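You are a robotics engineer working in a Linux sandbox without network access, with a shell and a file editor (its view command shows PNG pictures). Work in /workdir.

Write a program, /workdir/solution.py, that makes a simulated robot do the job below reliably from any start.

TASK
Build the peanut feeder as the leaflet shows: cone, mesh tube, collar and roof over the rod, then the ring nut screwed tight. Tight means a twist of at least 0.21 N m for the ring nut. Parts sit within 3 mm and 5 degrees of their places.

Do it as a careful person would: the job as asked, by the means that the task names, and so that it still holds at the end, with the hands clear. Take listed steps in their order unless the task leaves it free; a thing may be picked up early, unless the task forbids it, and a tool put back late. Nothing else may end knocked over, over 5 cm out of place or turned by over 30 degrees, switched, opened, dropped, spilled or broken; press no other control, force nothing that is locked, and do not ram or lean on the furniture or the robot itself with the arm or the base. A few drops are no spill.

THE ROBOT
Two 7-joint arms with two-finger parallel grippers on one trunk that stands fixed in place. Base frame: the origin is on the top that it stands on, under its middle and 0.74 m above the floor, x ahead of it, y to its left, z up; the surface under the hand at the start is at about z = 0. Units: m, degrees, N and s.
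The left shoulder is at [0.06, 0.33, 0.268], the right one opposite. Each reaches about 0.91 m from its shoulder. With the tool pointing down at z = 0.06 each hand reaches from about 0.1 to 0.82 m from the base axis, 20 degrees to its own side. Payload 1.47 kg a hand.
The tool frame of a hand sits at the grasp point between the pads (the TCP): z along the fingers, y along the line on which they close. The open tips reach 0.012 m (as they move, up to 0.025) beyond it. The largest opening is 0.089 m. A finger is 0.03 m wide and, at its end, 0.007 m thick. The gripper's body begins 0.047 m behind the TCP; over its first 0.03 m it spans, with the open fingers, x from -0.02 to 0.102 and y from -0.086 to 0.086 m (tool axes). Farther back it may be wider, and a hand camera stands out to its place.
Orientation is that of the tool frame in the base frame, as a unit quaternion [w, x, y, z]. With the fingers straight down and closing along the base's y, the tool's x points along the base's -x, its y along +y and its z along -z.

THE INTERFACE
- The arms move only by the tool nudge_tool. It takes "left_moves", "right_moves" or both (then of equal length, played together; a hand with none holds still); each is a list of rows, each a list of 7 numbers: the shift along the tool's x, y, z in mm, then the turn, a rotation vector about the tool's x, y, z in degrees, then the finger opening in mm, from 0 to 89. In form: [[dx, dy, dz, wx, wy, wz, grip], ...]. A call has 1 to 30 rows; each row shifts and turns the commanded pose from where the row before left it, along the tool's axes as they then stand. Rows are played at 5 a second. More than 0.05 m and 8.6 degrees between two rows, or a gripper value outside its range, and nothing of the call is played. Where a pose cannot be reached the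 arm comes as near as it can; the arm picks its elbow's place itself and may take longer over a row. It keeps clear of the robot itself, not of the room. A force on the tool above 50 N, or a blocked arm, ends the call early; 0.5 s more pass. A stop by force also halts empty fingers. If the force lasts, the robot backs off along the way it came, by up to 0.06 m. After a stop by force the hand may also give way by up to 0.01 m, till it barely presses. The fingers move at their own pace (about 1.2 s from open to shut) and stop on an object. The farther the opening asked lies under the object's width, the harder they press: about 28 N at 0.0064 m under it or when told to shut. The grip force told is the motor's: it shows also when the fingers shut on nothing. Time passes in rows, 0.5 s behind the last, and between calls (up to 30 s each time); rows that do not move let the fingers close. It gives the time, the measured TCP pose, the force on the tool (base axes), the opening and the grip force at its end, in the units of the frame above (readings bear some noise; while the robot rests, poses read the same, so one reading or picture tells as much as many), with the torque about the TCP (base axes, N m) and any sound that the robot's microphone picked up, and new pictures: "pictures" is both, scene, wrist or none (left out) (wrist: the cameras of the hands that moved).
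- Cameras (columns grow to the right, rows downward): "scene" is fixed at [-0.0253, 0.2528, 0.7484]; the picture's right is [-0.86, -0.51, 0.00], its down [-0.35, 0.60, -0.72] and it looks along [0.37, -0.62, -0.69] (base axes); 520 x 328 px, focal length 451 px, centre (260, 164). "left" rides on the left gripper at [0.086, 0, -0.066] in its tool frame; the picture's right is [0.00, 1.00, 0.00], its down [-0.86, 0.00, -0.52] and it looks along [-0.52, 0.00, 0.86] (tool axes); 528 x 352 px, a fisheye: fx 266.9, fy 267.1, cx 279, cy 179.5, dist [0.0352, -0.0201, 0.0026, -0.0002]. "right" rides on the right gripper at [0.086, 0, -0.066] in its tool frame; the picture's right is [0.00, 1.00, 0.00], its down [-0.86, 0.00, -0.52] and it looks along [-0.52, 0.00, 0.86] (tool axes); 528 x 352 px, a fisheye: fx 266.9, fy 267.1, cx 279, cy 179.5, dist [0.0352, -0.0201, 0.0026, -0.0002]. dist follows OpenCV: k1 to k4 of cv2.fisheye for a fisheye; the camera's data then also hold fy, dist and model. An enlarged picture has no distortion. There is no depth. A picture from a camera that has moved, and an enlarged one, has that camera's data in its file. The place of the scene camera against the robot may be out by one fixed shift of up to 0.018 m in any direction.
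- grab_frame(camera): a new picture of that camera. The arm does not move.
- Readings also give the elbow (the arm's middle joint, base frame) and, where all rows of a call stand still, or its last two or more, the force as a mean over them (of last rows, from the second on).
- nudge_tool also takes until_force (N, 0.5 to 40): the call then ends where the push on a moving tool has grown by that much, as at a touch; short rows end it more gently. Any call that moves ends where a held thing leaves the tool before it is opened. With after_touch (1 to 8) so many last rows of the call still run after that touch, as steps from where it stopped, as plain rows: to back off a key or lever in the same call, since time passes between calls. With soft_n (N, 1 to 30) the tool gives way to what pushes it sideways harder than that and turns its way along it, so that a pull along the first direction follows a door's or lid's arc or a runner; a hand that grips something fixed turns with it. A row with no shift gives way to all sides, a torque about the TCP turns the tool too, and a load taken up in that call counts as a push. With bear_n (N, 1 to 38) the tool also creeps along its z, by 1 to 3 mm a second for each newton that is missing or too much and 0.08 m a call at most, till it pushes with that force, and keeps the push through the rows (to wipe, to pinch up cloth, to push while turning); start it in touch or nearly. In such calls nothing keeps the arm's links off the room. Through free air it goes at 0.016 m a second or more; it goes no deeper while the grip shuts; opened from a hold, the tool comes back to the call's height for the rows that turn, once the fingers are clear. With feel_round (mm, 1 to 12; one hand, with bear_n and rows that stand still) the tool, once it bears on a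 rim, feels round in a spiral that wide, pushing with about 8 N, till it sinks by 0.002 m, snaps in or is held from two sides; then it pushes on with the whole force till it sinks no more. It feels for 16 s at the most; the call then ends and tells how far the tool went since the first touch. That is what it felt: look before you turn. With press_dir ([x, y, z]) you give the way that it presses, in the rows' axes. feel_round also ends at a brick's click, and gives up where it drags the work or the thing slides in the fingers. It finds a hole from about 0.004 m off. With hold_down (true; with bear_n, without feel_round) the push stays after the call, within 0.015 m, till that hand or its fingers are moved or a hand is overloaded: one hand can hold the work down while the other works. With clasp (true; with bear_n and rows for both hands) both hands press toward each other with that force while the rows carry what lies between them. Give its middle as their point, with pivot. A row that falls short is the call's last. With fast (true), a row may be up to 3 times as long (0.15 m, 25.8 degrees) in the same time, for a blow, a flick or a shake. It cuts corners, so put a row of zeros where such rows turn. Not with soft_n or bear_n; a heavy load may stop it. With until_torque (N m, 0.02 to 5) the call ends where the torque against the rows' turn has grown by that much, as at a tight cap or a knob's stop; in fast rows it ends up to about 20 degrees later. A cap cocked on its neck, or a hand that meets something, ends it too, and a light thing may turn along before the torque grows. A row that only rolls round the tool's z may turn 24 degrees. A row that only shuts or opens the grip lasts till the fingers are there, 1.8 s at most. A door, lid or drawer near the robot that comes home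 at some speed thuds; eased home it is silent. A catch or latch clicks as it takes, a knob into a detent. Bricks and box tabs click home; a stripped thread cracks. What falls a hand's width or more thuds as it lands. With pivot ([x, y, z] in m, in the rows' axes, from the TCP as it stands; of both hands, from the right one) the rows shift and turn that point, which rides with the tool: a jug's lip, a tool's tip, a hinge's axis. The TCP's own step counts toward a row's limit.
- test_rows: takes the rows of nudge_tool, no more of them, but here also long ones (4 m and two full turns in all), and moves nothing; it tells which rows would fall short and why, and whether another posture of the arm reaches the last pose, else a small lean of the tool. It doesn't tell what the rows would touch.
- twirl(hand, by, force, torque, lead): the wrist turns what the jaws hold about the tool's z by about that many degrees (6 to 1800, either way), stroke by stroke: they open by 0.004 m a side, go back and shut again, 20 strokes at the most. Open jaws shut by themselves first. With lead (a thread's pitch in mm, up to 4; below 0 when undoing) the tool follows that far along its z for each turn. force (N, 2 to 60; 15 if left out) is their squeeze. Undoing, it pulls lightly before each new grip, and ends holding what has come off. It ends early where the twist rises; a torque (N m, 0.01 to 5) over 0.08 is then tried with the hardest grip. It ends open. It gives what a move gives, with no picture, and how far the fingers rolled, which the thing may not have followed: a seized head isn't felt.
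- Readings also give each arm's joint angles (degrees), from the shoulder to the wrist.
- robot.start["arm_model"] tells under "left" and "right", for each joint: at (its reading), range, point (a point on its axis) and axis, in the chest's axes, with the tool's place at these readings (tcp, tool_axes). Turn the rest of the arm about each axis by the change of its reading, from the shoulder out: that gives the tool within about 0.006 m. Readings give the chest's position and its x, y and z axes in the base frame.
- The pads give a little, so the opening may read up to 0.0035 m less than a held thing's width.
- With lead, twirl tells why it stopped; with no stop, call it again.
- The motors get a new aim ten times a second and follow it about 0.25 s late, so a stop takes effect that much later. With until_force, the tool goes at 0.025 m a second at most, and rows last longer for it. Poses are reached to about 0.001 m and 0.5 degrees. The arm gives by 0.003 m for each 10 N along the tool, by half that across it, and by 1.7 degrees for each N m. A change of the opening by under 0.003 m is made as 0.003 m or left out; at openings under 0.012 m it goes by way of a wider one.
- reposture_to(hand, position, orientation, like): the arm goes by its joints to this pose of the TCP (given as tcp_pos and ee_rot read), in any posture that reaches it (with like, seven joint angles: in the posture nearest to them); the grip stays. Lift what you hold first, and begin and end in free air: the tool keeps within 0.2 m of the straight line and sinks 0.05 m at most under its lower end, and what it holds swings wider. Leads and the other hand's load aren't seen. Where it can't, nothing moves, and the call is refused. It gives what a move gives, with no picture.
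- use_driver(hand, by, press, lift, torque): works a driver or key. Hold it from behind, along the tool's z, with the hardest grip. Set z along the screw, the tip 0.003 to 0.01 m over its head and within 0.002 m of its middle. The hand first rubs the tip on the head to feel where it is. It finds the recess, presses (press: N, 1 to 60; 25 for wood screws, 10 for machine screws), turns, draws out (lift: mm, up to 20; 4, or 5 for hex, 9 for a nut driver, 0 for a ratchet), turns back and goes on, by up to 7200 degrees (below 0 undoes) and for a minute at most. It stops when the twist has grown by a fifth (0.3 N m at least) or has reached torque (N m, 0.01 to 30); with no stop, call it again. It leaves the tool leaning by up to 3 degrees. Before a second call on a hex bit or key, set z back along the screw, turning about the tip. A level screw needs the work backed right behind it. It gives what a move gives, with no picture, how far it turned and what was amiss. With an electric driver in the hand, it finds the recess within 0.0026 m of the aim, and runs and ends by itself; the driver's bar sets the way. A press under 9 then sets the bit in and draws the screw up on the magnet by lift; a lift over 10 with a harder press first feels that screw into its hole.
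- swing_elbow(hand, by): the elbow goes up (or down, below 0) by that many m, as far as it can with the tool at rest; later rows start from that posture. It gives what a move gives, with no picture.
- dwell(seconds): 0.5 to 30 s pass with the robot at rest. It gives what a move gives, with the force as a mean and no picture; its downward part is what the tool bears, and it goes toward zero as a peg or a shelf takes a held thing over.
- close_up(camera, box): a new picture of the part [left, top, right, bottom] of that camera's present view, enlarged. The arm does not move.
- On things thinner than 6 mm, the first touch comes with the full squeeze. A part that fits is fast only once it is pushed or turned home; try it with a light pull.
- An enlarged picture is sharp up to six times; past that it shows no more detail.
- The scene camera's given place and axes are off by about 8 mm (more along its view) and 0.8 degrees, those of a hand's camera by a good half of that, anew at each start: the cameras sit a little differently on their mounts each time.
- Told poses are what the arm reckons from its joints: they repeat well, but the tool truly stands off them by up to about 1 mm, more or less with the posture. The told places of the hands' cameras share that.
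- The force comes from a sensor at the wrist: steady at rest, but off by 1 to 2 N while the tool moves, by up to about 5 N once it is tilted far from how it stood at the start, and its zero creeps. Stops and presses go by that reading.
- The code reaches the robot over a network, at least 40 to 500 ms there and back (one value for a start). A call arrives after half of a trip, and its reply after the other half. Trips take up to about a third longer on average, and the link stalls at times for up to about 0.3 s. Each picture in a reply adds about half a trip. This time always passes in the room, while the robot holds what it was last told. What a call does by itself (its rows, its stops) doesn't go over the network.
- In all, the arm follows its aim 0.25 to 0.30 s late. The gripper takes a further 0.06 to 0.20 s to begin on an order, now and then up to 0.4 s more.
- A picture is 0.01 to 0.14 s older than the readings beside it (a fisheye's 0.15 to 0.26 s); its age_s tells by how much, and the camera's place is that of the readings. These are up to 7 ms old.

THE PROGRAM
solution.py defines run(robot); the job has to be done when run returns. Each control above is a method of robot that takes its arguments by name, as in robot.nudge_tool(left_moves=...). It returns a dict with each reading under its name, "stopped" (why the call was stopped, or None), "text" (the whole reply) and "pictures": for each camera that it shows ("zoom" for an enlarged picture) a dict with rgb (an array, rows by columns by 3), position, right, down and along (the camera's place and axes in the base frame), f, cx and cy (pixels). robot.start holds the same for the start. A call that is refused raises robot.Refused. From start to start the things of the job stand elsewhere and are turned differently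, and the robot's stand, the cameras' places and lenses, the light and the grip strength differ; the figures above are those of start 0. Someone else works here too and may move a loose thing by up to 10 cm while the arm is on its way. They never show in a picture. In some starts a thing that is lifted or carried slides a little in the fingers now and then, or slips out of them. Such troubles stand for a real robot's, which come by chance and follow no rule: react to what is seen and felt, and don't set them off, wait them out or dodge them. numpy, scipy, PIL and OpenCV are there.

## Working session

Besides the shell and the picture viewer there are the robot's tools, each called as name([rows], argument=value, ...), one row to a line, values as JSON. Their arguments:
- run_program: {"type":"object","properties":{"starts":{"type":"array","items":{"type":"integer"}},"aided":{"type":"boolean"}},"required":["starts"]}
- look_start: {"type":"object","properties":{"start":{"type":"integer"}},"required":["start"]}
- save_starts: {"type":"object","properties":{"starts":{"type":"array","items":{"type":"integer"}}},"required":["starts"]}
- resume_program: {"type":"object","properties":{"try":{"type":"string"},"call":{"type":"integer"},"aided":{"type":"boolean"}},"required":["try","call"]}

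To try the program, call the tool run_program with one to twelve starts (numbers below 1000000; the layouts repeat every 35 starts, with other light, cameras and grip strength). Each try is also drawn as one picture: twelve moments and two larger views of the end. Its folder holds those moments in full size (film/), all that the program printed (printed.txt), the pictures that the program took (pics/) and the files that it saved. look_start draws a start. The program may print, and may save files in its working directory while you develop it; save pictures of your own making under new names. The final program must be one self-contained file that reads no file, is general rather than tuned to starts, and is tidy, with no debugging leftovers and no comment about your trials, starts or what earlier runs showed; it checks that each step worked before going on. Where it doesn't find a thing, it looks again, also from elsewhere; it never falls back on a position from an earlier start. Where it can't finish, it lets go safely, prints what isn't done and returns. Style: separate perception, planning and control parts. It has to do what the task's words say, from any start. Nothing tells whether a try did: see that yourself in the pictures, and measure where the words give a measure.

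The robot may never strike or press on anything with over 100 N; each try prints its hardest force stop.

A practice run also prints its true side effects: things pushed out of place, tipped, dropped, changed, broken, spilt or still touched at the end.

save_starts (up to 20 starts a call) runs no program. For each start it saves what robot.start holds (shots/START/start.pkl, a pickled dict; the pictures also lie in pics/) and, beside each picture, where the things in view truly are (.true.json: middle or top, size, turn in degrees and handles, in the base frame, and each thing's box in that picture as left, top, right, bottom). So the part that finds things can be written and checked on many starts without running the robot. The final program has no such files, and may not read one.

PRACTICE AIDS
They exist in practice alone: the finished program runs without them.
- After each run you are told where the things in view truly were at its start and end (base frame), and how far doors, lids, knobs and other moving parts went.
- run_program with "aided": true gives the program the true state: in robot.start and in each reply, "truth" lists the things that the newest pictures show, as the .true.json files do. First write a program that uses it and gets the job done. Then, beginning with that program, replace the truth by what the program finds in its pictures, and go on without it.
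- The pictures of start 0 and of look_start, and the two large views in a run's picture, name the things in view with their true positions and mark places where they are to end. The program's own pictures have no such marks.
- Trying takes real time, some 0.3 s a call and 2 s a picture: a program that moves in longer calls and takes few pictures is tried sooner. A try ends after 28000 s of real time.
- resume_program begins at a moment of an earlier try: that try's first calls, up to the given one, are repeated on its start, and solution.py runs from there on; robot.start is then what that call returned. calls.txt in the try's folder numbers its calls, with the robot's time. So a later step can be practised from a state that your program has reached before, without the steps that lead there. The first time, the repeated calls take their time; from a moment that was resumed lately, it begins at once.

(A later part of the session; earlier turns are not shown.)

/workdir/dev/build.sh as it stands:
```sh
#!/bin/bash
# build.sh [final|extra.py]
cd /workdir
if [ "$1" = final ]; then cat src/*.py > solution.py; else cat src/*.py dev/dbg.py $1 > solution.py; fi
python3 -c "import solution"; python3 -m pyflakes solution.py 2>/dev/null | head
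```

```bash
cd /workdir && cat src/77_scout.py src/75_eyes.py src/15_parts.py src/00_head.py; cat runs/037_start22/printed.txt | head -60
```

```text
class Scout:
    """Keeps the room's record of the parts up to date, from where the hand stands."""

    def __init__(self, eyes, room):
        self.eyes, self.hand, self.room = eyes, eyes.hand, room
        self.close_ups = {}

    def held(self):
        load = self.hand.held
        return [(load.shape, self.hand.frame @ load.seat)] if load else []

    def standing(self, shape, place, doubt):
        """A thing on the table, free to slide and turn, and to tip if it may have fallen."""
        if shape in self.room.upset:
            return Thing([(shape, -shape.height / 2)], place @ Frame(shape.middle), (doubt, doubt, 0.001, 4, 4, 12))
        turns = (1, 1, 15) if shape is NUT else (0.3, 0.3, 0.01)
        place = Frame(place.p * [1, 1, 0]) if shape is DISH else place
        return Thing(self.room.layers(shape), place, (doubt, doubt, 0.0007, *turns),
                     measured=(DISH, ROD, ROOF) if shape is DISH else None)

    def confirm(self, shape, place, doubt=0.006, anyhow=False):
        """Measure a thing in a close-up, if it is about at `place`, turned as there or `anyhow`."""
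        picture = self.eyes.close_up(self.standing(shape, place, doubt).bodies(), doubt + (0.016 if anyhow else 0.004))
        places = tumbled(picture, shape, place.outer(shape.middle)) if anyhow else [place]
        others = self.room.bodies(without=shape) + self.held()
        thing = max((self.standing(shape, place, doubt) for place in places),
                    key=lambda guess: self.eyes.fit([guess], [picture], doubt, others).score)
        place = thing.bodies()[0][1]
        found = thing.matches and (shape is not TUBE or shows_mesh(picture, place))
        if found:
            self.room.places[shape], self.close_ups[shape] = place, picture
        return found

    def check(self, shape, doubt=0.006):
        """Measure a thing whose place is known again, and return that."""
        place, upset = self.room.places[shape], shape in self.room.upset
        if not (self.confirm(shape, place, doubt) or upset and self.confirm(shape, place, doubt, anyhow=True)):
            self.room.lose(shape)
            raise Lost(f"the {shape.name} is not where it was")
        return self.room.places[shape]

    def look(self):
        """Take a picture, and find in it the parts that are missing or have been moved."""
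        picture = self.eyes.picture()
        for shape, place in self.held():
            picture.cover(place.outer(shape.skin(0.002)))
        away = [shape for shape, _ in self.room.stack[1:] + self.held()]
        for shape in (s for s in (DISH, CONE, COLLAR, ROOF, TUBE, NUT) if s not in away):
            layers, spots = self.room.layers(shape), self.room.spots_for(shape, self.hand.arm.foot)
            known, upset = self.room.places.get(shape), shape in self.room.upset
            if known:
                if known.outer(shape.middle)[2] > shape.reach + 0.005:
                    continue
                gaps = np.linalg.norm(spots - known.outer(shape.middle) * [1, 1, 0], axis=1)
                if next(spot(picture, layers, spots[gaps < 0.012], [round(known.tilt)], upset), [0])[0] > 0.3:
                    continue
                spots = spots[(gaps > 0.012) & (gaps < 0.14)]
            for score, place in itertools.islice(spot(picture, layers, spots, shape.rests[:None if upset else 1], upset), 4):
                if score < (0.55 if known and shape is not TUBE else 0.4) or self.confirm(shape, place, anyhow=upset):
                    break
        return picture

    def calibrate(self, pictures, places):
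        """Correct the camera's mount from close-ups of the dish from several sides, and its place in each."""
        dish = Thing(self.room.stack, Frame(np.mean(places, axis=0) * [1, 1, 0]), (0.02, 0.02, 0.0003, 0.05, 0.05, 0.01))
        shifts = [dish.place.p - place + picture.camera.p - (picture.told @ self.eyes.mount).p
                  for picture, place in zip(pictures, places)]
        fit = self.eyes.fit([dish], pictures, 0.006, self.room.bodies(without=DISH), shifts)
        if not dish.matches:
            return False
        self.eyes.mount, self.eyes.certainty = fit.new_mount, fit.new_certainty
        for shape, picture in self.close_ups.items():
            old_camera, place = picture.camera, self.room.places[shape]
            new_camera = picture.told @ self.eyes.mount
            ray = new_camera.R @ old_camera.inner(place.p)
            thing = self.standing(shape, Frame(new_camera.p + ray * (place.p[2] - new_camera.p[2]) / ray[2], place.R), 0.004)
            self.eyes.fit([thing], [picture], 0.003)
            self.room.places[shape] = thing.place
        return True

    def measure_in_hand(self, picture):
        """The held part as a fitted thing; it may have slid or swung between the pads."""
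        load, frame = self.hand.held, self.hand.frame
        gripped = frame @ load.seat @ Frame(load.shape.hold * UP)
        sideways = 3 if load.shape is NUT else 1
        for drops, swings in (((0, 0.005, 0.01, 0.015), (-4, 4)), ((0, 0.006), range(-120, 121, 12))):
            guesses = [Thing([(load.shape, -load.shape.hold)], Frame(gripped.p - drop * UP, turn(swing * frame.R[:, 1]) @ gripped.R),
                             (0.003, 0.0005, 0.003, sideways, 4, sideways), frame.R)
                       for drop in drops for swing in swings]
            best = max(guesses, key=lambda guess: self.eyes.fit([guess], [picture], 0.006).score)
            if best.matches:
                return best
        raise Trouble(f"the {load.shape.name} does not show in the hand as it should")

    def measure_over_rod(self):
        """Measure how the held part sits in the hand, and where the rod is."""
        load = self.hand.held
        picture = self.eyes.close_up(self.held(), 0.035)
        part, feeder = self.measure_in_hand(picture), self.standing(DISH, self.room.places[DISH], 0.002)
        self.eyes.fit([part, feeder], [picture], 0.005)
        load.seat = self.hand.frame.inverse() @ part.bodies()[0][1]
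        if feeder.match < 0.25:
            raise Trouble("the rod does not show where it should")
        self.room.places[DISH] = feeder.place

    def measure_on_feeder(self, part, height):
        """The place of a part that should be on the rod, or None if it does not show there."""
        feeder = self.standing(DISH, self.room.places[DISH], 0.004)
        feeder.layers = [layer for layer in feeder.layers if layer[0] is not part]
        seated, loose = [(part, feeder.place @ Frame(height * UP))], self.room.bodies(without=DISH)
        picture = self.eyes.close_up(seated + feeder.bodies(), 0.008)
        self.eyes.fit([feeder], [picture], 0.006, seated + loose)
        if not feeder.matches:
            self.room.lose(DISH)
            raise Lost("the dish is not where it was")
        self.room.places[DISH] = feeder.place
        top = Thing([(part, 0.0)], feeder.place @ Frame(height * UP), (0.004, 0.004, 0.0015, 2, 2, 15 if part is NUT else 0.01))
        if part is NUT:
            picture = self.eyes.close_up(top.bodies(), 0.01)
            top.place = best_turned(picture, part, top.place)
        self.eyes.fit([top], [picture], 0.005, feeder.bodies()[1:] + loose)
        return top.place if top.match > 0.3 else None


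class Eyes:
    """The hand's camera: takes pictures and keeps the correction of its mount."""

    def __init__(self, robot, hand):
        self.robot, self.hand = robot, hand
        data = robot.start["pictures"][hand.side]
        self.wood = wood_colour(data["rgb"])
        self.mount = Frame(np.zeros(3))
        self.certainty = np.diag(np.repeat([0.006, np.radians(0.8)], 3) ** -2.0)
        self.first = self.develop(data)
        self.told_in_hand = hand.frame.inverse() @ self.first.told

    def develop(self, data):
        picture = Picture(data, self.mount, self.wood)
        margin = 0.0006 + 2 * np.sqrt(np.linalg.inv(self.certainty).diagonal()[:3].max())
        for box in finger_boxes(self.hand.opening, min(margin, 0.007)):
            picture.cover(self.hand.frame.outer(box))
        return picture

    @property
    def in_hand(self):
        return self.told_in_hand @ self.mount

    def picture(self):
        return self.develop(self.robot.grab_frame(camera=self.hand.side)["pictures"][self.hand.side])

    def close_up(self, bodies, margin):
        """An enlarged picture that takes in the bodies, given as (shape, place)."""
        lens = self.first.lens
        points = np.vstack([place.outer(shape.skin(margin)) for shape, place in bodies])
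        uv = np.clip(lens.project((self.hand.frame @ self.in_hand).inner(points)), 0, lens.size)
        size = np.clip(np.ptp(uv, axis=0).max(), 60, lens.size.min())
        corner = np.clip((uv.min(axis=0) + uv.max(axis=0) - size) / 2, 0, lens.size - size)
        reply = self.robot.close_up(camera=self.hand.side, box=[int(v) for v in (*corner, *(corner + size))])
        return self.develop(reply["pictures"]["zoom"])

    def fit(self, things, pictures, reach, obstacles=(), shifts=()):
        return Fit(things, pictures, self.mount, self.certainty, obstacles).run(reach, shifts)
class Handle:
    """Where the fingers can take a part: between two heights on its axis, where it is `width` wide (in mm).

    They close on a "round" piece, on a ring's "rim" or "faces", or on both sides of a thin "shell".
    """

    def __init__(self, low, high, width, kind="round"):
        self.span, self.width, self.kind = np.array([low, high]) / 1000, width / 1000, kind

    def closing(self, place):
        """The line along which the fingers have to close, or None if any level one will do."""
        if self.kind in ("rim", "faces"):
            return place.R[:, int(self.kind == "faces")]
        if place.on_end:
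            return None
        across = unit(np.cross(UP, place.R[:, 2]))
        return np.cross(across, UP) if self.kind == "shell" else across


class Part(Shape):
    """A shape that goes over the rod, till its foot is at the height `seat`.

    It goes there held by one of its `handles`, best with the hand leaning by `lean`.
    The `spare` handles serve to move or turn it when it lies badly.
    """

    def __init__(self, *shape, seat, lean, handles, spare=(), **more):
        super().__init__(*shape, **more)
        self.seat, self.lean, self.handles, self.spare = seat / 1000, lean, list(handles), list(spare)
        self.hold = self.handles[0].span.mean()


class Mesh(Part):
    """A tube that can be seen through, but for a solid band at each end."""
    BAND, GOOD_MATCH = 0.007, 0.3

    def rims(self):
        return itertools.product((self.bore, self.radius), (0, self.BAND, self.height - self.BAND, self.height))

    def shows(self, eye, points):
        spokes, view = points * [1, 1, 0], eye - points
        outside = np.linalg.norm(spokes, axis=1) > (self.bore + self.radius) / 2
        upper = (points[:, 2] + 0.001) % (self.height - self.BAND) > self.BAND / 2
        return (outside == (np.sum(view * spokes, axis=1) > 0)) | (upper == (view[:, 2] > 0))


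DISH = Part("dish", "green", [(46, 0), (54, 14.7)], [((0, 0, 12), (0, 0, 1), 70, 2)],
            seat=0, lean=10, handles=[Handle(144, 158, 6)])
ROD = Shape("rod", "steel", [(3, 0), (3, 157), (2, 158)])
CONE = Part("cone", "yellow", [(23, 0), (23, 2), (9, 18), (9, 33)], bore=3.5, rests=(0, 113, 180),
            seat=4, lean=35, handles=[Handle(21, 33, 18)], spare=[Handle(0, 2, 46)])
TUBE = Mesh("mesh tube", "steel", [(27.4, 0), (27.4, 55), (27.4, 110)], bore=25.4, rests=(0, 90),
            seat=4, lean=20, handles=[Handle(94, 110, 56)])
COLLAR = Part("collar", "black", [(23, 0), (25, 8), (29, 8), (29, 12), (9, 12), (9, 24)], bore=3.5,
              rests=(0, 90, 147, 180), seat=106, lean=10, handles=[Handle(14, 24, 18)], spare=[Handle(8, 12, 58)])
ROOF = Part("roof", "green", [(56, 0), (56, 1.8), (12, 20), (12, 36)], bore=3.5, rests=(0, 142, 180),
            seat=114, lean=5, handles=[Handle(22, 36, 24)], spare=[Handle(0, 2, 2.5, "shell")])
NUT = Part("ring nut", "brass", [(9, 0), (9, 12)], [((0, 0, 23.5), (0, 1, 0), 12.25, 2.75)], rests=(104, 0),
           seat=154, lean=15, handles=[Handle(23, 24, 30, "rim"), Handle(22, 36, 5.5, "faces")])
PARTS = (CONE, TUBE, COLLAR, ROOF, NUT)

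RING_THICKNESS, RING_WIDTH = 0.0055, 0.03
THREAD_PITCH = 0.001
THREAD_LENGTH = 0.004
"""Build the peanut feeder: cone, mesh tube, collar and roof over the rod, then the ring nut.

The right arm does the work and sees with its own camera; the left arm is parked.
Lengths are in metres and angles in degrees unless a name says otherwise.
"""
import itertools
from dataclasses import dataclass, field

import cv2
import numpy as np
from scipy.spatial.transform import Rotation

UP = np.array([0.0, 0.0, 1.0])
FISHEYE_FIELD = 1.05


class Trouble(Exception):
    """A step did not work; its caller may look again and retry."""


class NoWay(Trouble):
    """The arm has no safe way to any of the poses asked."""


class Lost(Trouble):
    """A thing is not at the place where it was taken to be."""


class GiveUp(Exception):
    """The job cannot be finished."""


# ----------------------------------------------------------------------------------------------
# Geometry
# ----------------------------------------------------------------------------------------------

def unit(v):
    return v / (np.linalg.norm(v, axis=-1, keepdims=True) + 1e-12)


def wrap(angle, half=180.0):
    return (angle + half) % (2 * half) - half


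def heading(angle):
    return np.array([np.cos(np.radians(angle)), np.sin(np.radians(angle)), 0.0])


def bearing(v):
    return np.degrees(np.arctan2(v[..., 1], v[..., 0]))


def turn(vector):
    """Rotation matrix of a rotation vector in degrees."""
    return Rotation.from_rotvec(vector, degrees=True).as_matrix()


def angle_between(a, b):
    return np.degrees(np.arctan2(np.linalg.norm(np.cross(a, b)), np.dot(a, b)))


def ramp(x, low, high):
    """0 at `low`, 1 at `high`, linear between."""
    return np.clip((x - low) / (high - low), 0.0, 1.0)


def circle(radius, axis, count):
    """Points round the origin, about an axis that is square to x."""
    a = np.linspace(0, 2 * np.pi, count, endpoint=False)
    return radius * (np.outer(np.cos(a), [1, 0, 0]) + np.outer(np.sin(a), np.cross(axis, [1, 0, 0])))


@dataclass
class Frame:
    """A rigid placement: origin and axes."""
    p: np.ndarray
    R: np.ndarray = field(default_factory=lambda: np.eye(3))

    def __matmul__(self, other):
        return Frame(self.outer(other.p), self.R @ other.R)

    def inverse(self):
        return Frame(-self.p @ self.R, self.R.T)

    def outer(self, points):
        return np.asarray(points) @ self.R.T + self.p

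    def inner(self, points):
        return (np.asarray(points) - self.p) @ self.R

    def shifted(self, shift):
        return Frame(self.p + shift, self.R)

    @property
    def tilt(self):
        return angle_between(self.R[:, 2], UP)

    @property
    def on_end(self):
        return abs(self.R[2, 2]) > 0.9
Trying again to put on the cone: the cone slipped out of the fingers.
Trying again to put on the roof: the roof slipped out of the fingers.
Trying again to put on the ring nut: no room for the arm.
Trying again to put on the ring nut: no room for the arm.
Trying again to put on the ring nut: no room for the arm.
Trying again to put on the ring nut: no room for the arm.
Trying again to put on the ring nut: no room for the arm.
Trying again to put on the ring nut: no room for the arm.
Trying again to put on the ring nut: no room for the arm.
Trying again to put on the ring nut: no room for the arm.
Trying again to put on the ring nut: no room for the arm.
Trying again to put on the ring nut: no room for the arm.
Trying again to put on the ring nut: no room for the arm.
Trying again to put on the ring nut: no room for the arm.
Trying again to put on the ring nut: no room for the arm.
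Trying again to put on the ring nut: no room for the arm.
Trying again to put on the ring nut: no room for the arm.
Trying again to put on the ring nut: no room for the arm.
Trying again to put on the ring nut: no room for the arm.
Trying again to put on the ring nut: no room for the arm.
Trying again to put on the ring nut: no room for the arm.
Trying again to put on the ring nut: no room for the arm.
Stopped: could not put on the ring nut. Not done: put on the ring nut, tighten the nut.
```

```bash
cd /workdir && ls runs/037_start22 && cat dev/nut.py dev/rs.py dev/nw.py dev/dbg.py | head -220; head -c 5000 runs/037_start22/dbg.txt
```

```text
calls.txt
dbg.txt
film
film.png
fits.pkl
log.pkl
noway.pkl
pics
printed.txt
solution.py
"""nut.py RUN from to [name]: key events with the true place of a part"""
import pickle,sys,re
run='/workdir/runs/'+sys.argv[1]; a,b=int(sys.argv[2]),int(sys.argv[3]); name=sys.argv[4] if len(sys.argv)>4 else 'ring nut'
L=pickle.load(open(run+'/log.pkl','rb')); last=None
for l in open(run+'/dbg.txt'):
    m=re.match(r'\[(\d+)\]',l)
    if not m or not a<=int(m[1])<=b: continue
    i=int(m[1]); t=[x for x in L[i][2].get('truth',[]) if x['name']==name]; t=t and (t[0]['centre'],t[0]['yaw'],t[0]['tilt'])
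    key=re.search(r'PRINT|NOWAY|set_fing|stopped|route|lay_aside<|fit measure',l) and not re.search('rise<|travel<',l)
    if key:
        l=re.sub(' +',' ',l.strip()); l=re.sub(r'stopped in row (\d+).*',r'STOP\1',l); l=re.sub(r"\{'until_force': (\d+)\}",r'uf\1',l); l=re.sub(r' JOINTS.*',' J',l); l=re.sub(r' cpu \d+| Tz \S+| t [\d.]+|nudge |\.0\b','',l).replace(', ',',')
        print(l[:130],'<<%s>>'%(t,) if t and t!=last else ''); last=t or last
# rs.py RUN call nparts [script.py] : build solution.py that goes on from that call of RUN, with nparts on the rod
from bench import *
import base64,zlib,subprocess,re
run=runs(sys.argv[1])[-1]; call=int(sys.argv[2]); n=int(sys.argv[3]); L,F=load(run)
r=[r for r in F if r['idx']<=call][-1]; mount=S.Frame(*r['mount'])
if os.path.exists(run+'/room.pkl'): room=pickle.load(open(run+'/room.pkl','rb')); start=room.pop('start')
else:
    start=L[0][2]
    pics=[S.Picture(x[2]['pictures']['right'],mount,r['wood']) for x in L if x[0]=='grab_frame'][:3]
    bare=S.bare_table(pics); line=[l for l in open(run+'/dbg.txt') if re.match(r'\[\d+\] room',l)][-1].split(' ',4)
    room=dict(bare=bare,walls=(float(line[2]),float(line[3])),leaflets=eval(line[4]))
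start={k:v for k,v in start.items() if k!='truth'}; start['pictures']={'right':start['pictures']['right']}
yaw=0
for l in open(run+'/dbg.txt'):
    m=re.match(r'\[(\d+)\] route to (\[[^]]*\])',l)
    if m and int(m[1])<call: yaw=eval(m[2])[3]
blob=base64.b64encode(zlib.compress(pickle.dumps(dict(start=start,mount=r['mount'],cert=r['cert'],room=room,n=n,yaw=yaw)))).decode()
src='''
import base64,zlib
_D=pickle.loads(zlib.decompress(base64.b64decode("%s")))
def _job(robot):
    now=robot.start; robot.start=_D['start']; job=Job(robot); robot.start=now; h=job.hand
    h.pose[3]=_D['yaw']; h.note(now); h.asked_opening=min(h.opening,.089)
    job.eyes.mount=Frame(*_D['mount']); job.eyes.certainty=_D['cert']; r=job.room; d=_D['room']; _L['room']=dict(d,start=_D['start'])
    r.right_wall,r.front_wall=d['walls']; r.bare=d['bare']; r.leaflets=[Leaflet(Frame(np.array([*p,0.]),turn(a*UP))) for p,a in d['leaflets']]
    r.stack+=[(p,p.seat) for p in PARTS[:_D['n']]]
    for t in now.get('truth') or []:
        if t['name'] in _NAMES: r.last_seen[_NAMES[t['name']]]=np.array(t['centre'])*[1,1,0]
    return job
def _go(job,upto=6):
    for part in (DISH,*PARTS[len(job.room.stack)-2:]): job.find(part)
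    for part in PARTS[len(job.room.stack)-2:upto]: job.persist(lambda: job.add(part),part.name)
    if upto>5: print('twist',job.persist(job.screw_on,'screw'))
def _run(robot):
    job=_job(robot); job.room.upset|=set(PARTS[_D['n']:_D['n']+1]); _go(job); job.leave()
''' % blob
if len(sys.argv)>4: src+=open(sys.argv[4]).read()
open('/workdir/dev/_rs.py','w').write(src); subprocess.run('bash /workdir/dev/build.sh /workdir/dev/_rs.py',shell=True)
import sys; from bench import *
np.set_printoptions(precision=3,suppress=True,linewidth=170)
def state(g,k=0):
    run=runs(g)[-1]; d=pickle.load(open(run+'/noway.pkl','rb'))[k]; st=pickle.load(open(run+'/log.pkl','rb'))[0][2]; F=lambda f:S.Frame(*f)
    room=S.Room(*d['walls'],[S.Leaflet(F(f),w) for f,w in d['leaflets']],d['bare'],{SH[n]:F(f) for n,f in d['places'].items()},[(SH[n],h) for n,h in d['stack']])
    o,n,f=d['load']; return S.Planner(S.ArmModel(st,'right'),room),d,S.Load(o,n and SH[n],f and F(f)),[SH[n] for n in d['touching']]
def why(pl,q,way,load,touch=()):
    rec={}; f=pl.slacks
    def g(q,load,touching=(),floor=0):
        r=f(q,load,touching,floor)
        for k,v in r.items(): rec[k]=min(rec.get(k,1),v.min())
        return r
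    pl.slacks=g; q2,l=pl.play(q,way[None],load,touch); del pl.slacks
    return q2[0],{'least':round(1000*l[0]),**{k:round(1000*v) for k,v in rec.items() if v<.005}}
if __name__=='__main__':
    pl,d,load,touch=state(sys.argv[1]); q,start=d['q'],d['start']
    print({k:round(1000*v[0]) for k,v in pl.slacks(q[None],load).items()})
    for i in np.argsort(d['costs'])[:3]:
        st=d['stretches'][i]; print('cost %.1f'%d['costs'][i],st[0],st[-1])
        for w in list(pl.ways(start,st[0],load))[::7]:
            q2,r=why(pl,q,w,load); print('   ',r,np.degrees(q2).round(),why(pl,q2,S.yawed(st,w[-1,3]-st[0,3]),load,touch)[1])


# ---------------- dev wrapper: logs calls, fits and plans to files
import pickle, time, os, traceback, sys
np.set_printoptions(precision=4,suppress=True,linewidth=200)
_NAMES={'feeder dish':DISH,'feeder cone':CONE,'mesh tube':TUBE,'tube collar':COLLAR,'feeder roof':ROOF,'ring nut':NUT}
_L=dict(log=[],txt=[],truth={},fits=[],t0=time.process_time())
def _say(*a): _L['txt'].append('[%d] '%(len(_L['log'])-1)+' '.join(str(x) for x in a))
def _mm(v): return np.round(1000*np.array(v),1).tolist()
class _Logged:
    def __init__(s,robot): s._r=robot; s.start=robot.start; s.Refused=robot.Refused; _L['log'].append(('start',{},robot.start))
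    def __getattr__(s,name):
        def call(**kw):
            r=getattr(s._r,name)(**kw); _L['log'].append((name,kw,r))
            if r.get('truth'): _L['truth']={_NAMES[t['name']]:t for t in r['truth'] if t['name'] in _NAMES}
            if 'right_tcp_pos' in r and name not in('grab_frame','close_up'):
                f=sys._getframe(1); who=[]
                while f and len(who)<3:
                    if f.f_code.co_name not in('send','follow','line','w','call'): who.append(f.f_code.co_name)
                    f=f.f_back
                rows=kw.get('right_moves') or kw.get('left_moves') or []
                snd=[l[:80] for l in r['text'].split('\n') if 'sound' in l.lower() or 'heard' in l.lower()]
                _say('  ',name[:5],'<'.join(who),len(rows),{k:v for k,v in kw.items() if k in('until_force','bear_n','until_torque','feel_round')} or '','t',r['time'],'p',_mm(r['right_tcp_pos']),'F',r['right_contact_force'],'Tz',r['right_ft_torque'][2],'w',_mm(r['right_grip_width']),(r['stopped'] or '')[:150],snd or '')
            return r
        return call
def _terr(shape,place):
    t=_L['truth'].get(shape)
    if not t: return ''
    c=place.outer((0.079 if shape is DISH else .0195 if shape is NUT else shape.height/2)*UP)
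    return 'err %s tilt %.1f/%s'%(_mm(c-t['centre']),place.tilt,t['tilt'])+(' yaw %.0f/%s'%(bearing(place.R[:,0]),t['yaw']) if shape is NUT else '')
def _wrap(cls,name,after):
    f=getattr(cls,name)
    def w(s,*a,**k):
        r=f(s,*a,**k); after(s,r,*a,**k); return r
    setattr(cls,name,w)
_f0=Eyes.fit
def _fit(s,things,pictures,reach,obstacles=(),shifts=()):
    who=sys._getframe(1).f_code.co_name; F=lambda f:(f.p.copy(),f.R.copy())
    rec=dict(idx=len(_L['log'])-1,who=who,things=[([(a.name,h) for a,h in t.layers],F(t.place),t.doubt,t.axes,t.measured and [m.name for m in t.measured]) for t in things],
      pics=[(p._idx,np.packbits(p.free>.5)) for p in pictures],reach=reach,obs=[(a.name,F(f)) for a,f in obstacles],mount=F(s.mount),cert=s.certainty,wood=s.wood)
    rec["shifts"]=shifts; r=_f0(s,things,pictures,reach,obstacles,shifts); rec['out']=[(F(t.place),t.match) for t in things]; _L['fits'].append(rec)
    for t in things if who not in('<lambda>',) or sys._getframe(2).f_code.co_name=='confirm' else ():
        sh,pl=t.bodies()[0]; _say('fit',who,sh.name,_mm(pl.p),'match %.2f'%t.match,_terr(sh,pl))
    if who=='calibrate' and len(pictures)>1: _say('mount',_mm(r.new_mount.p),Rotation.from_matrix(r.new_mount.R).as_rotvec(degrees=True).round(2),'sd',(np.sqrt(np.diag(np.linalg.inv(r.new_certainty)))*np.repeat([1000,57.3],3)).round(2))
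    return r
Eyes.fit=_fit
_wrap(Eyes,'develop',lambda s,r,*a:setattr(r,'_idx',len(_L['log'])-1))
def _route(s,r,q,start,stretches,costs,load,touching=()):
    n=r.number; _L['q']=r.postures[-1] if r.corners is None else s.play(q,np.vstack([start,r.corners])[None],load)[0][0]
    _say('route to',(r.stretch[0]*[1000,1000,1000,1,1,1]).round().tolist(),'cost %.1f min %.1f total %.1f'%(costs[n],costs.min(),r.cost),'JOINTS %s'%np.degrees(np.vstack([q,r.postures])).round().astype(int).tolist() if r.corners is None else '','cpu %.0f'%(time.process_time()-_L['t0']))
_wrap(Planner,'route',_route)
_wrap(Mover,'travel',lambda s,r,*a,**k:_say('arrived; joint miss %.0f'%np.degrees(np.abs(s.hand.q-_L['q']).max()),np.degrees(s.hand.q).round()))
_wrap(Job,'map_room',lambda s,r,*a:_say('room',round(s.room.right_wall,3),round(s.room.front_wall,3),[(l.foot.p[:2].round(3).tolist(),round(bearing(l.foot.R[:,0]))) for l in s.room.leaflets]))
_print=print
def print(*a): _say('PRINT',*a); _print(*a)
_run=run
def run(robot):
    try: _run(_Logged(robot))
    except Exception: _say(traceback.format_exc()); _print(traceback.format_exc()[-400:])
    finally:
        _say('cpu %.0f'%(time.process_time()-_L['t0']))
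        _L.get('room') and pickle.dump(_L['room'],open('room.pkl','wb')); pickle.dump(_L['log'],open('log.pkl','wb')); pickle.dump(_L['fits'],open('fits.pkl','wb')); open('dbg.txt','w').write('\n'.join(_L['txt'])+'\n')
_r1=Planner.route
def _r2(s,q,start,stretches,costs,load,touching=()):
    try: return _r1(s,q,start,stretches,costs,load,touching)
    except NoWay:
        _say('NOWAY from',start.round(3),np.degrees(q).round(),'min cost %.1f'%costs.min(),stretches[costs.argmin(),0].round(3))
        r=s.room; F=lambda f:(f.p,f.R)
        _L.setdefault('noway',[]).append(dict(q=q,start=start,stretches=stretches,costs=costs,load=(load.opening,load.shape and load.shape.name,load.seat and F(load.seat)),touching=[t.name for t in touching],
          walls=(r.right_wall,r.front_wall),leaflets=[(F(l.foot),l.half_width) for l in r.leaflets],bare=r.bare,places={k.name:F(v) for k,v in r.places.items()},stack=[(a.name,h) for a,h in r.stack]))
        pickle.dump(_L['noway'][:6],open('noway.pkl','wb')); raise
Planner.route=_r2
[1]    nudge park_left_arm<work<run 15  t 3.8 p [278.8, -369.8, 262.2] F [0.1, -0.2, -0.1] Tz 0.0 w 88.9  
[1] route to [261.0, -288.0, 367.0, -90.0, -31.0, 0.0] cost 0.0 min 0.0 total 2.9  cpu 0
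[2]    nudge travel<view<survey 17  t 9.2 p [260.4, -288.0, 366.8] F [0.6, -0.1, 0.1] Tz -0.04 w 14.3  
[2] arrived; joint miss 1 [-22. -59.  35. 133.  -1. 100.  88.]
[4] fit <lambda> roof [388.5, -288.4, 0.0] match 0.80 err [2.5, -6.4, 0.0] tilt 0.1/0
[5] fit <lambda> ring nut [178.4, -400.9, 11.6] match 0.76 err [3.6, -2.8, -0.2] tilt 104.2/104 yaw -149/-149.0
[5] route to [361.0, -149.0, 367.0, -60.0, -31.0, 0.0] cost 1.2 min 1.2 total 1.3  cpu 1
[6]    nudge travel<view<survey 10  t 14.0 p [361.5, -149.0, 366.6] F [0.2, -0.2, 0.3] Tz -0.01 w 14.3  
[6] arrived; joint miss 1 [-24. -41.  52. 119.   1.  85.  82.]
[8] fit <lambda> dish [193.0, -231.0, -0.0] match 0.83 err [4.9, -2.0, -0.0] tilt 0.1/0
[8] route to [348.0, -41.0, 367.0, 150.0, -31.0, 0.0] cost 1.2 min 1.2 total 3.8 JOINTS [[-24, -41, 52, 119, 1, 85, 82], [7, 7, 50, 100, -35, 100, -39], [59, -4, -29, 100, 25, 98, -119]] cpu 3
[9]    repos go_by_joints<travel<view 0  t 17.5 p [362.9, -141.4, 367.4] F [0.5, -0.2, 0.1] Tz -0.04 w 14.3  
[10]    repos go_by_joints<travel<view 0  t 18.9 p [368.3, -132.9, 366.3] F [0.0, 0.2, 0.4] Tz -0.01 w 14.3  
[11]    repos go_by_joints<travel<view 0  t 20.2 p [376.4, -123.1, 361.4] F [0.8, 0.1, 0.3] Tz -0.07 w 14.3  
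[12]    repos go_by_joints<travel<view 0  t 21.6 p [387.6, -110.8, 353.2] F [0.8, 0.3, -0.2] Tz -0.08 w 14.3  
[13]    repos go_by_joints<travel<view 0  t 23.0 p [399.2, -96.1, 340.0] F [0.4, 0.0, 0.5] Tz -0.05 w 14.3  
[14]    repos go_by_joints<travel<view 0  t 24.4 p [410.9, -78.8, 322.2] F [0.7, 0.1, 0.5] Tz -0.07 w 14.3  
[15]    repos go_by_joints<travel<view 0  t 25.8 p [383.3, -84.3, 306.6] F [0.8, -0.1, 0.0] Tz -0.05 w 14.3  
[16]    repos go_by_joints<travel<view 0  t 27.1 p [361.7, -76.2, 308.4] F [0.6, -0.2, 0.0] Tz -0.03 w 14.3  
[17]    repos go_by_joints<travel<view 0  t 28.8 p [348.2, -59.1, 328.9] F [0.1, 0.2, -0.2] Tz 0.02 w 14.3  
[18]    repos go_by_joints<travel<view 0  t 30.8 p [348.0, -40.6, 366.6] F [-0.2, 0.1, -0.8] Tz 0.04 w 14.3  
[18] arrived; joint miss 3 [  56.   -4.  -26.  101.   25.   98. -119.]
[20] fit <lambda> cone [140.5, 30.0, 0.0] match 0.93 err [-5.5, 4.0, -0.5] tilt 0.0/0
[21] fit <lambda> collar [-20.8, -25.2, 0.0] match 0.02 err [-440.8, 89.8, 0.0] tilt 0.0/0
[22] fit <lambda> collar [-4.8, 28.6, -0.0] match 0.10 err [-424.8, 143.6, -0.0] tilt 0.0/0
[23] fit <lambda> mesh tube [225.5, -14.7, 0.0] match 0.68 err [-4.5, 3.3, 0.0] tilt 0.0/0
[23] room -0.498 0.7 [([0.495, -0.045], 0), ([0.475, 0.495], 4)]
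[23] route to [356.0, -213.0, 259.0, 187.0, -30.0, 0.0] cost 3.5 min 2.8 total 5.4  cpu 4
[24]    nudge travel<view<view_feeder 10  t 36.5 p [356.6, -212.6, 258.9] F [0.0, 0.2, -0.1] Tz 0.05 w 14.3  
[24] arrived; joint miss 2 [  49.   -6.  -30.  117.    4.   97. -168.]
[25] fit <lambda> dish [185.2, -228.8, 0.0] match 0.80 err [-2.8, 0.2, 0.0] tilt 0.0/0
[25] route to [261.0, -102.0, 324.0, 59.0, 25.0, 0.0] cost 2.9 min 2.7 total 6.1 JOINTS [[49, -6, -30, 117, 4, 97, -168], [32, 29, 7, 62, -19, 77, -109], [50, -13, 1, 113, -3, 104, -8]] cpu 5
[26]    repos go_by_joints<travel<view 0  t 39.1 p [465.9, -154.5, 291.3] F [-0.2, -0.1, 0.3] Tz 0.01 w 14.3  
[27]    repos go_by_joints<travel<view 0  t 40.4 p [553.0, -67.5, 322.5] F [-0.1, -0.1, -0.5] Tz 0.0 w 14.3  
[28]    repos go_by_joints<travel<view 0  t 41.8 p [621.7, 19.5, 356.4] F [-0.1, 0.8, 0.2] Tz -0.03 w 14.3  
[29]    repos go_by_joints<travel<view 0  t 43.2 p [548.4, 13.2, 353.0] F [0.7, 0.1, 0.2] Tz -0.02 w 14.3  
[30]    repos go_by_joints<travel<view 0  t 44.6 p [475.1, -4.0, 347.9] F [0.4, -0.4, 0.3] Tz 0.0 w 14.3  
[31]    repos go_by_joints<travel<view 0  t 46.0 p [401.1, -29.3, 340.5] F [0.5, -0.2, 0.0] Tz -0.02 w 14.3  
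[32]    repos go_by_joints<travel<view 0  t 47.4 p [329.5, -63.2, 332.6] F [0.0, 0.4, -0.1] Tz 0.01 w 14.3  
[33]    repos go_by_joints<travel<view 0  t 48.8 p [259.7, -102.4, 323.8] F [0.2, 0.0, 0.0] Tz 0.0 w 14.3  
[33] arrived; joint miss 1 [ 49. -13.   2. 113.  -3. 104.  -8.]
[34] fit <lambda> dish [186.3, -225.6, -0.1] match 0.78 err [-1.6, 3.4, -0.1] tilt 0.0/0
[34] route to [321.0, -202.0, 219.0, 10.0, 37.0, 0.0] cost 2.1 min 2.1 total 2.4  cpu 6
[35]    nudge travel<view<view_feeder 11  t 52.6 p [321.6, -201.6, 218.8] F [0.1, 0.1, 0.1] Tz 0.04 w 14.3  
[35] arrived; joint miss 1 [ 33.  -3. -12. 122.   6.  97.  10.]
[36] fit <lambda> dish [188.8, -226.6, -0.0] match 0.80 err [0.8, 2.3, -0.0] tilt 0.0/0
[36] fit calibrate dish [187.6, -227.6, -0.1] match 0.78 err [-0.4, 1.4, -0.1] tilt 0.0/0
[36] mount [-0.1, 4.2, 0.0] [-0.1   0.18  0.13] sd [0.32 0.43 0.41 0.05 0.06 0.08]
[36] fit calibrate roof [387.9, -280.4, 0.2] match 0.79 err [1.9, 1.6, 0.2] tilt 0.2/0
[36] fit calibrate ring nut [175.9, -396.0, 11.6] match 0.76 err [1.2, 2.2, -0.2] tilt 104.3/104 yaw -149/-149.0
[36] fit c
```

```bash
cd /workdir && grep -n "dish" runs/037_start22/dbg.txt | grep -E "fit" | awk '{print $1,$3,$5,$6,$7}' | tr '\n' ';' | head -c 3000; echo; grep -E "PRINT|lay_aside|free_dish" runs/037_start22/dbg.txt | cut -c1-200 | head -20; cat dev/t_plan.py dev/bench.py
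```

```text
10:[8] <lambda> [193.0, -231.0, -0.0];31:[25] <lambda> [185.2, -228.8, 0.0];42:[34] <lambda> [186.3, -225.6, -0.1];46:[36] <lambda> [188.8, -226.6, -0.0];47:[36] calibrate [187.6, -227.6, -0.1];51:[36] calibrate [188.1, -227.7, -0.0];69:[50] <lambda> [188.4, -227.6, 0.1];80:[60] <lambda> [234.5, -292.3, 0.5];100:[78] <lambda> [233.9, -292.3, 0.0];111:[88] <lambda> [277.6, -359.7, 0.5];141:[105] <lambda> [276.4, -359.5, -0.3];147:[109] measure_over_rod [277.3, -359.5, -0.2];159:[120] measure_on_feeder [278.5, -358.6, 0.3];175:[134] <lambda> [276.9, -358.6, 0.0];181:[138] measure_over_rod [278.1, -358.9, -0.3];192:[148] measure_on_feeder [278.3, -359.7, 0.7];216:[170] <lambda> [277.7, -358.9, 0.3];222:[174] measure_over_rod [277.8, -359.4, 0.3];233:[184] measure_on_feeder [278.0, -358.7, 0.0];251:[199] <lambda> [389.4, -276.8, 0.5];277:[213] <lambda> [263.1, -385.1, 0.1];278:[214] <lambda> [278.3, -358.8, 0.2];284:[218] measure_over_rod [278.3, -359.1, 0.1];295:[228] measure_on_feeder [278.1, -358.7, -0.2];
[49]    nudge go<pick<free_dish 1 {'until_force': 10} t 75.7 p [198.5, -230.7, 211.4] F [-0.1, 0.4, -0.4] Tz 0.03 w 26.4  
[51]    nudge go<pick<free_dish 1  t 77.3 p [195.1, -229.9, 190.7] F [-0.2, 0.7, -0.3] Tz 0.04 w 26.4  
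[53]    nudge reach_in<pick<free_dish 1  t 80.4 p [190.7, -228.0, 161.6] F [0.0, 0.0, 0.1] Tz 0.01 w 26.4  
[54]    nudge set_fingers<pick<free_dish 1  t 82.0 p [190.5, -228.3, 161.3] F [-0.3, -1.4, 0.0] Tz 0.01 w 5.9  
[55]    nudge lay_aside<free_dish<put_on 11 {'until_force': 10} t 86.8 p [236.3, -294.2, 162.2] F [0.2, 0.0, -1.3] Tz 0.01 w 5.9  
[56]    nudge set_fingers<release<lay_aside 1  t 88.9 p [236.7, -294.0, 162.5] F [0.3, 0.2, -0.2] Tz 0.03 w 22.0  
[57]    nudge rise<lay_aside<free_dish 3  t 90.4 p [241.7, -295.8, 201.7] F [0.1, -0.1, -0.4] Tz 0.01 w 22.0  
[71]    nudge rise<travel<lay_aside 11  t 128.6 p [136.1, 58.3, 229.4] F [0.2, 0.2, -0.3] Tz -0.01 w 17.2  
[72]    nudge travel<lay_aside<fetch 12  t 132.1 p [213.3, 85.7, 227.5] F [0.2, 0.1, -0.1] Tz -0.01 w 0.0 stopped in row 12 (right hand): the held thing left the tool; the commanded pose is now the me
[73] PRINT Trying again to put on the cone: the cone slipped out of the fingers.
[77]    nudge go<pick<free_dish 1 {'until_force': 10} t 145.8 p [252.1, -282.5, 208.3] F [-0.2, 0.4, -0.2] Tz 0.05 w 26.0  
[79]    nudge go<pick<free_dish 1  t 147.5 p [246.2, -285.3, 189.6] F [0.4, -0.1, -0.1] Tz 0.0 w 26.0  
[81]    nudge reach_in<pick<free_dish 1  t 150.7 p [237.0, -290.4, 161.1] F [0.2, 0.2, 0.0] Tz 0.02 w 26.0  
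[82]    nudge set_fingers<pick<free_dish 1  t 152.2 p [237.2, -290.8, 161.0] F [0.4, -0.8, -0.2] Tz 0.03 w 5.9  
[83]    nudge lay_aside<free_dish<put_on 11 {'until_force': 10} t 157.0 p [280.5, -358.9, 162.2] F [0.0, 0.2, -0.3] Tz 0.02 w 5.9  
[84]    nudge set_fingers<release<lay_aside 1  t 159.2 p [280.4, -359.0, 161.9] F [-0.1, 0.1, -0.2] Tz 0.03 w 22.0  
[85]    nudge rise<lay_aside<free_dish 3  t 160.6 p [289.0, -353.9, 201.1] F [0.3, 0.0, -0.7] Tz 0.0 w 22.0  
[195] PRINT Trying again to put on the roof: the roof slipped out of the fingers.
[235] PRINT Trying again to put on the ring nut: no room for the arm.
[238] PRINT Trying again to put on the ring nut: no room for the arm.
exec(open('/workdir/dev/z10.py').read().split('if __name__')[0]); from lay import layout
def true_room(s):
    T=layout(s); st=pickle.load(open(f'/workdir/shots/{s}/start.pkl','rb')); rb=Rb(); rb.start=st
    A=ArmModel(st,'right'); h=Hand(rb,'right',A); room=Room(right_edge([Eyes(rb,h).first]),.7)
    for n,t in T.items():
        if n in NAMES: room.places[NAMES[n]]=true_place(NAMES[n],t)
        elif 'leaflet' in n:
            R=turn([0,0,t['yaw']+90]); room.leaflets.append(Leaflet(Frame(np.array(t['centre'])*[1,1,0]-R[:,0]*.0965,R)))
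    room.front_wall=max([l.foot.p[0] for l in room.leaflets],default=.5)+.205
    return A,h,room
def one(s):
    A,h,room=true_room(s); pl=Planner(A,room); o='%2d r%.2f'%(s,np.linalg.norm(room.places[DISH].p-A.foot))
    for part in PARTS:
        g,S,c=grip_choices(pl,part); i=c.argmin(); P0=room.places[part]; load=Load(g[i].opening,part,tool_frame(g[i].pose(P0)).inverse()@P0); r=np.linalg.norm((room.places[part].p-A.foot)[:2])
        room.places.pop(part); t=threadings(pl,load)[1].min()
        o+=' | %s %.2f L%d%s %.1f/%.1f'%(part.name[:2],r,g[i].lean,'e' if g[i].detour else ('(%d)'%load.upright[0] if part is NUT else ''),c[i],t); room.stack.append((part,part.seat))
    return o+' | scr %.1f'%strokes(pl)[1].min()
if len(sys.argv)>1 and sys.argv[1]=='all':
    import multiprocessing as mp; t=time.time()
    for o in mp.Pool(2).map(one,[int(a) for a in sys.argv[2:]] or range(35)): print(o)
    print(time.time()-t)
# bench.py RUNGLOB [filter] : rerun logged fits with the current source
import sys,pickle,glob,os,types,time,numpy as np,cv2
src=''.join(open(f).read() for f in sorted(glob.glob('/workdir/src/*.py')))
S=types.ModuleType('S'); sys.modules['S']=S; exec(src,S.__dict__)
SH={s.name:s for s in (S.DISH,S.ROD,*S.PARTS)}
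TN={'dish':'feeder dish','cone':'feeder cone','mesh tube':'mesh tube','collar':'tube collar','roof':'feeder roof','ring nut':'ring nut'}
def load(run): return pickle.load(open(run+'/log.pkl','rb')),pickle.load(open(run+'/fits.pkl','rb'))
def setup(L,r):
    F=lambda f:S.Frame(*f); mount=F(r['mount']); pics=[]
    for i,free in r['pics']:
        d=L[i][2]['pictures']; p=S.Picture(d.get('zoom') or d['right'],mount,r['wood']); p.free=np.unpackbits(free)[:p.free.size].reshape(p.free.shape).astype(np.float32); pics.append(p)
    things=[S.Thing([(SH[n],h) for n,h in l],F(pl),db,ax,me and tuple(SH[n] for n in me)) for l,pl,db,ax,me in r['things']]
    return things,pics,mount,[(SH[n],F(f)) for n,f in r['obs']]
def truth(L,r):
    i=r['pics'][-1][0]
    T={}
    for k in range(i+1):
        for t in L[k][2].get('truth') or []: T[t['name']]=t
    return T
def err(T,t):
    sh,pl=t.bodies()[0]; tr=T.get(TN[sh.name])
    if not tr: return np.full(3,np.nan),np.nan
    return 1000*(pl.outer((0.079 if sh is S.DISH else .0195 if sh is S.NUT else sh.height/2)*S.UP)-tr['centre']),pl.tilt-tr['tilt']
def refit(L,r,hook=None):
    things,pics,mount,obs=setup(L,r); reach=r['reach']
    if hook: reach=hook(r,things,pics) or reach
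    fit=S.Fit(things,pics,mount,r['cert'],obs).run(reach,r.get('shifts',())); return things,pics,obs,fit
def tile(r,things,pics,obs,size,label='',crop=False):
    p=pics[-1]; im=p.rgb.copy(); im=(255*(im/255.)**.75).astype(np.uint8); im[p.free<.5]=im[p.free<.5]*0.6+np.array([0,0,60]); k=size/max(im.shape[:2])
    im=cv2.resize(im,None,fx=k,fy=k,interpolation=cv2.INTER_AREA if k<1 else cv2.INTER_CUBIC); t=np.zeros((size,size,3),np.uint8); t[:im.shape[0],:im.shape[1]]=im[:size,:size]
    A=[b for th in things for b in th.bodies()]+list(obs)
    for th in things:
        for sh,f in th.bodies():
            if th.measured and sh not in th.measured: continue
            pts,_,outer,_=S.visible_outline(p,sh,f,[],[b for b in A if b[0] is not sh])
            for (u,v),o in zip(p.project(pts),outer): cv2.circle(t,(int((u+.5)*k),int((v+.5)*k)),1 if size>380 else 0,(255,0,0) if o else (0,80,255),-1)
    s='%s %d %s %s'%(label,r['idx'],r['who'][:12],' '.join('%s %.2f'%(th.layers[0][0].name[:6],th.match) for th in things))
    for c,w in (((0,0,0),3),((255,255,255),1)): cv2.putText(t,s,(3,14),0,.42,c,w)
    return t
def sheet(T,c=None):
    c=c or (4 if len(T)>6 else 3 if len(T)>4 else min(2,len(T)))
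    while len(T)%c: T.append(T[0]*0)
    if os.path.exists('/workdir/dev/a.png'): os.remove('/workdir/dev/a.png')
    cv2.imwrite('/workdir/dev/a.png',np.vstack([np.hstack(T[i:i+c]) for i in range(0,len(T),c)])[...,::-1])
def runs(g): return [r for x in g.split('+') for r in sorted(glob.glob('/workdir/runs/'+x+('' if x[-1].isdigit() and 'start' in x else '*')))]
if __name__=='__main__':
    for run in runs(sys.argv[1]):
        L,F=load(run)
        for r in F:
            name=r['things'][0][0][0][0]
            if len(sys.argv)>2 and not eval(sys.argv[2],dict(r,name=name)): continue
            t0=time.time(); things,pics,obs,fit=refit(L,r); T=truth(L,r)
            print(r['idx'],r['who'][:12],*['%s m %.2f(%.2f) e %s t %.1f |'%(t.layers[0][0].name,t.match,o[1],err(T,t)[0].round(1).tolist(),err(T,t)[1]) for t,o in zip(things,r['out'])],'%.1fs'%(time.time()-t0))
```

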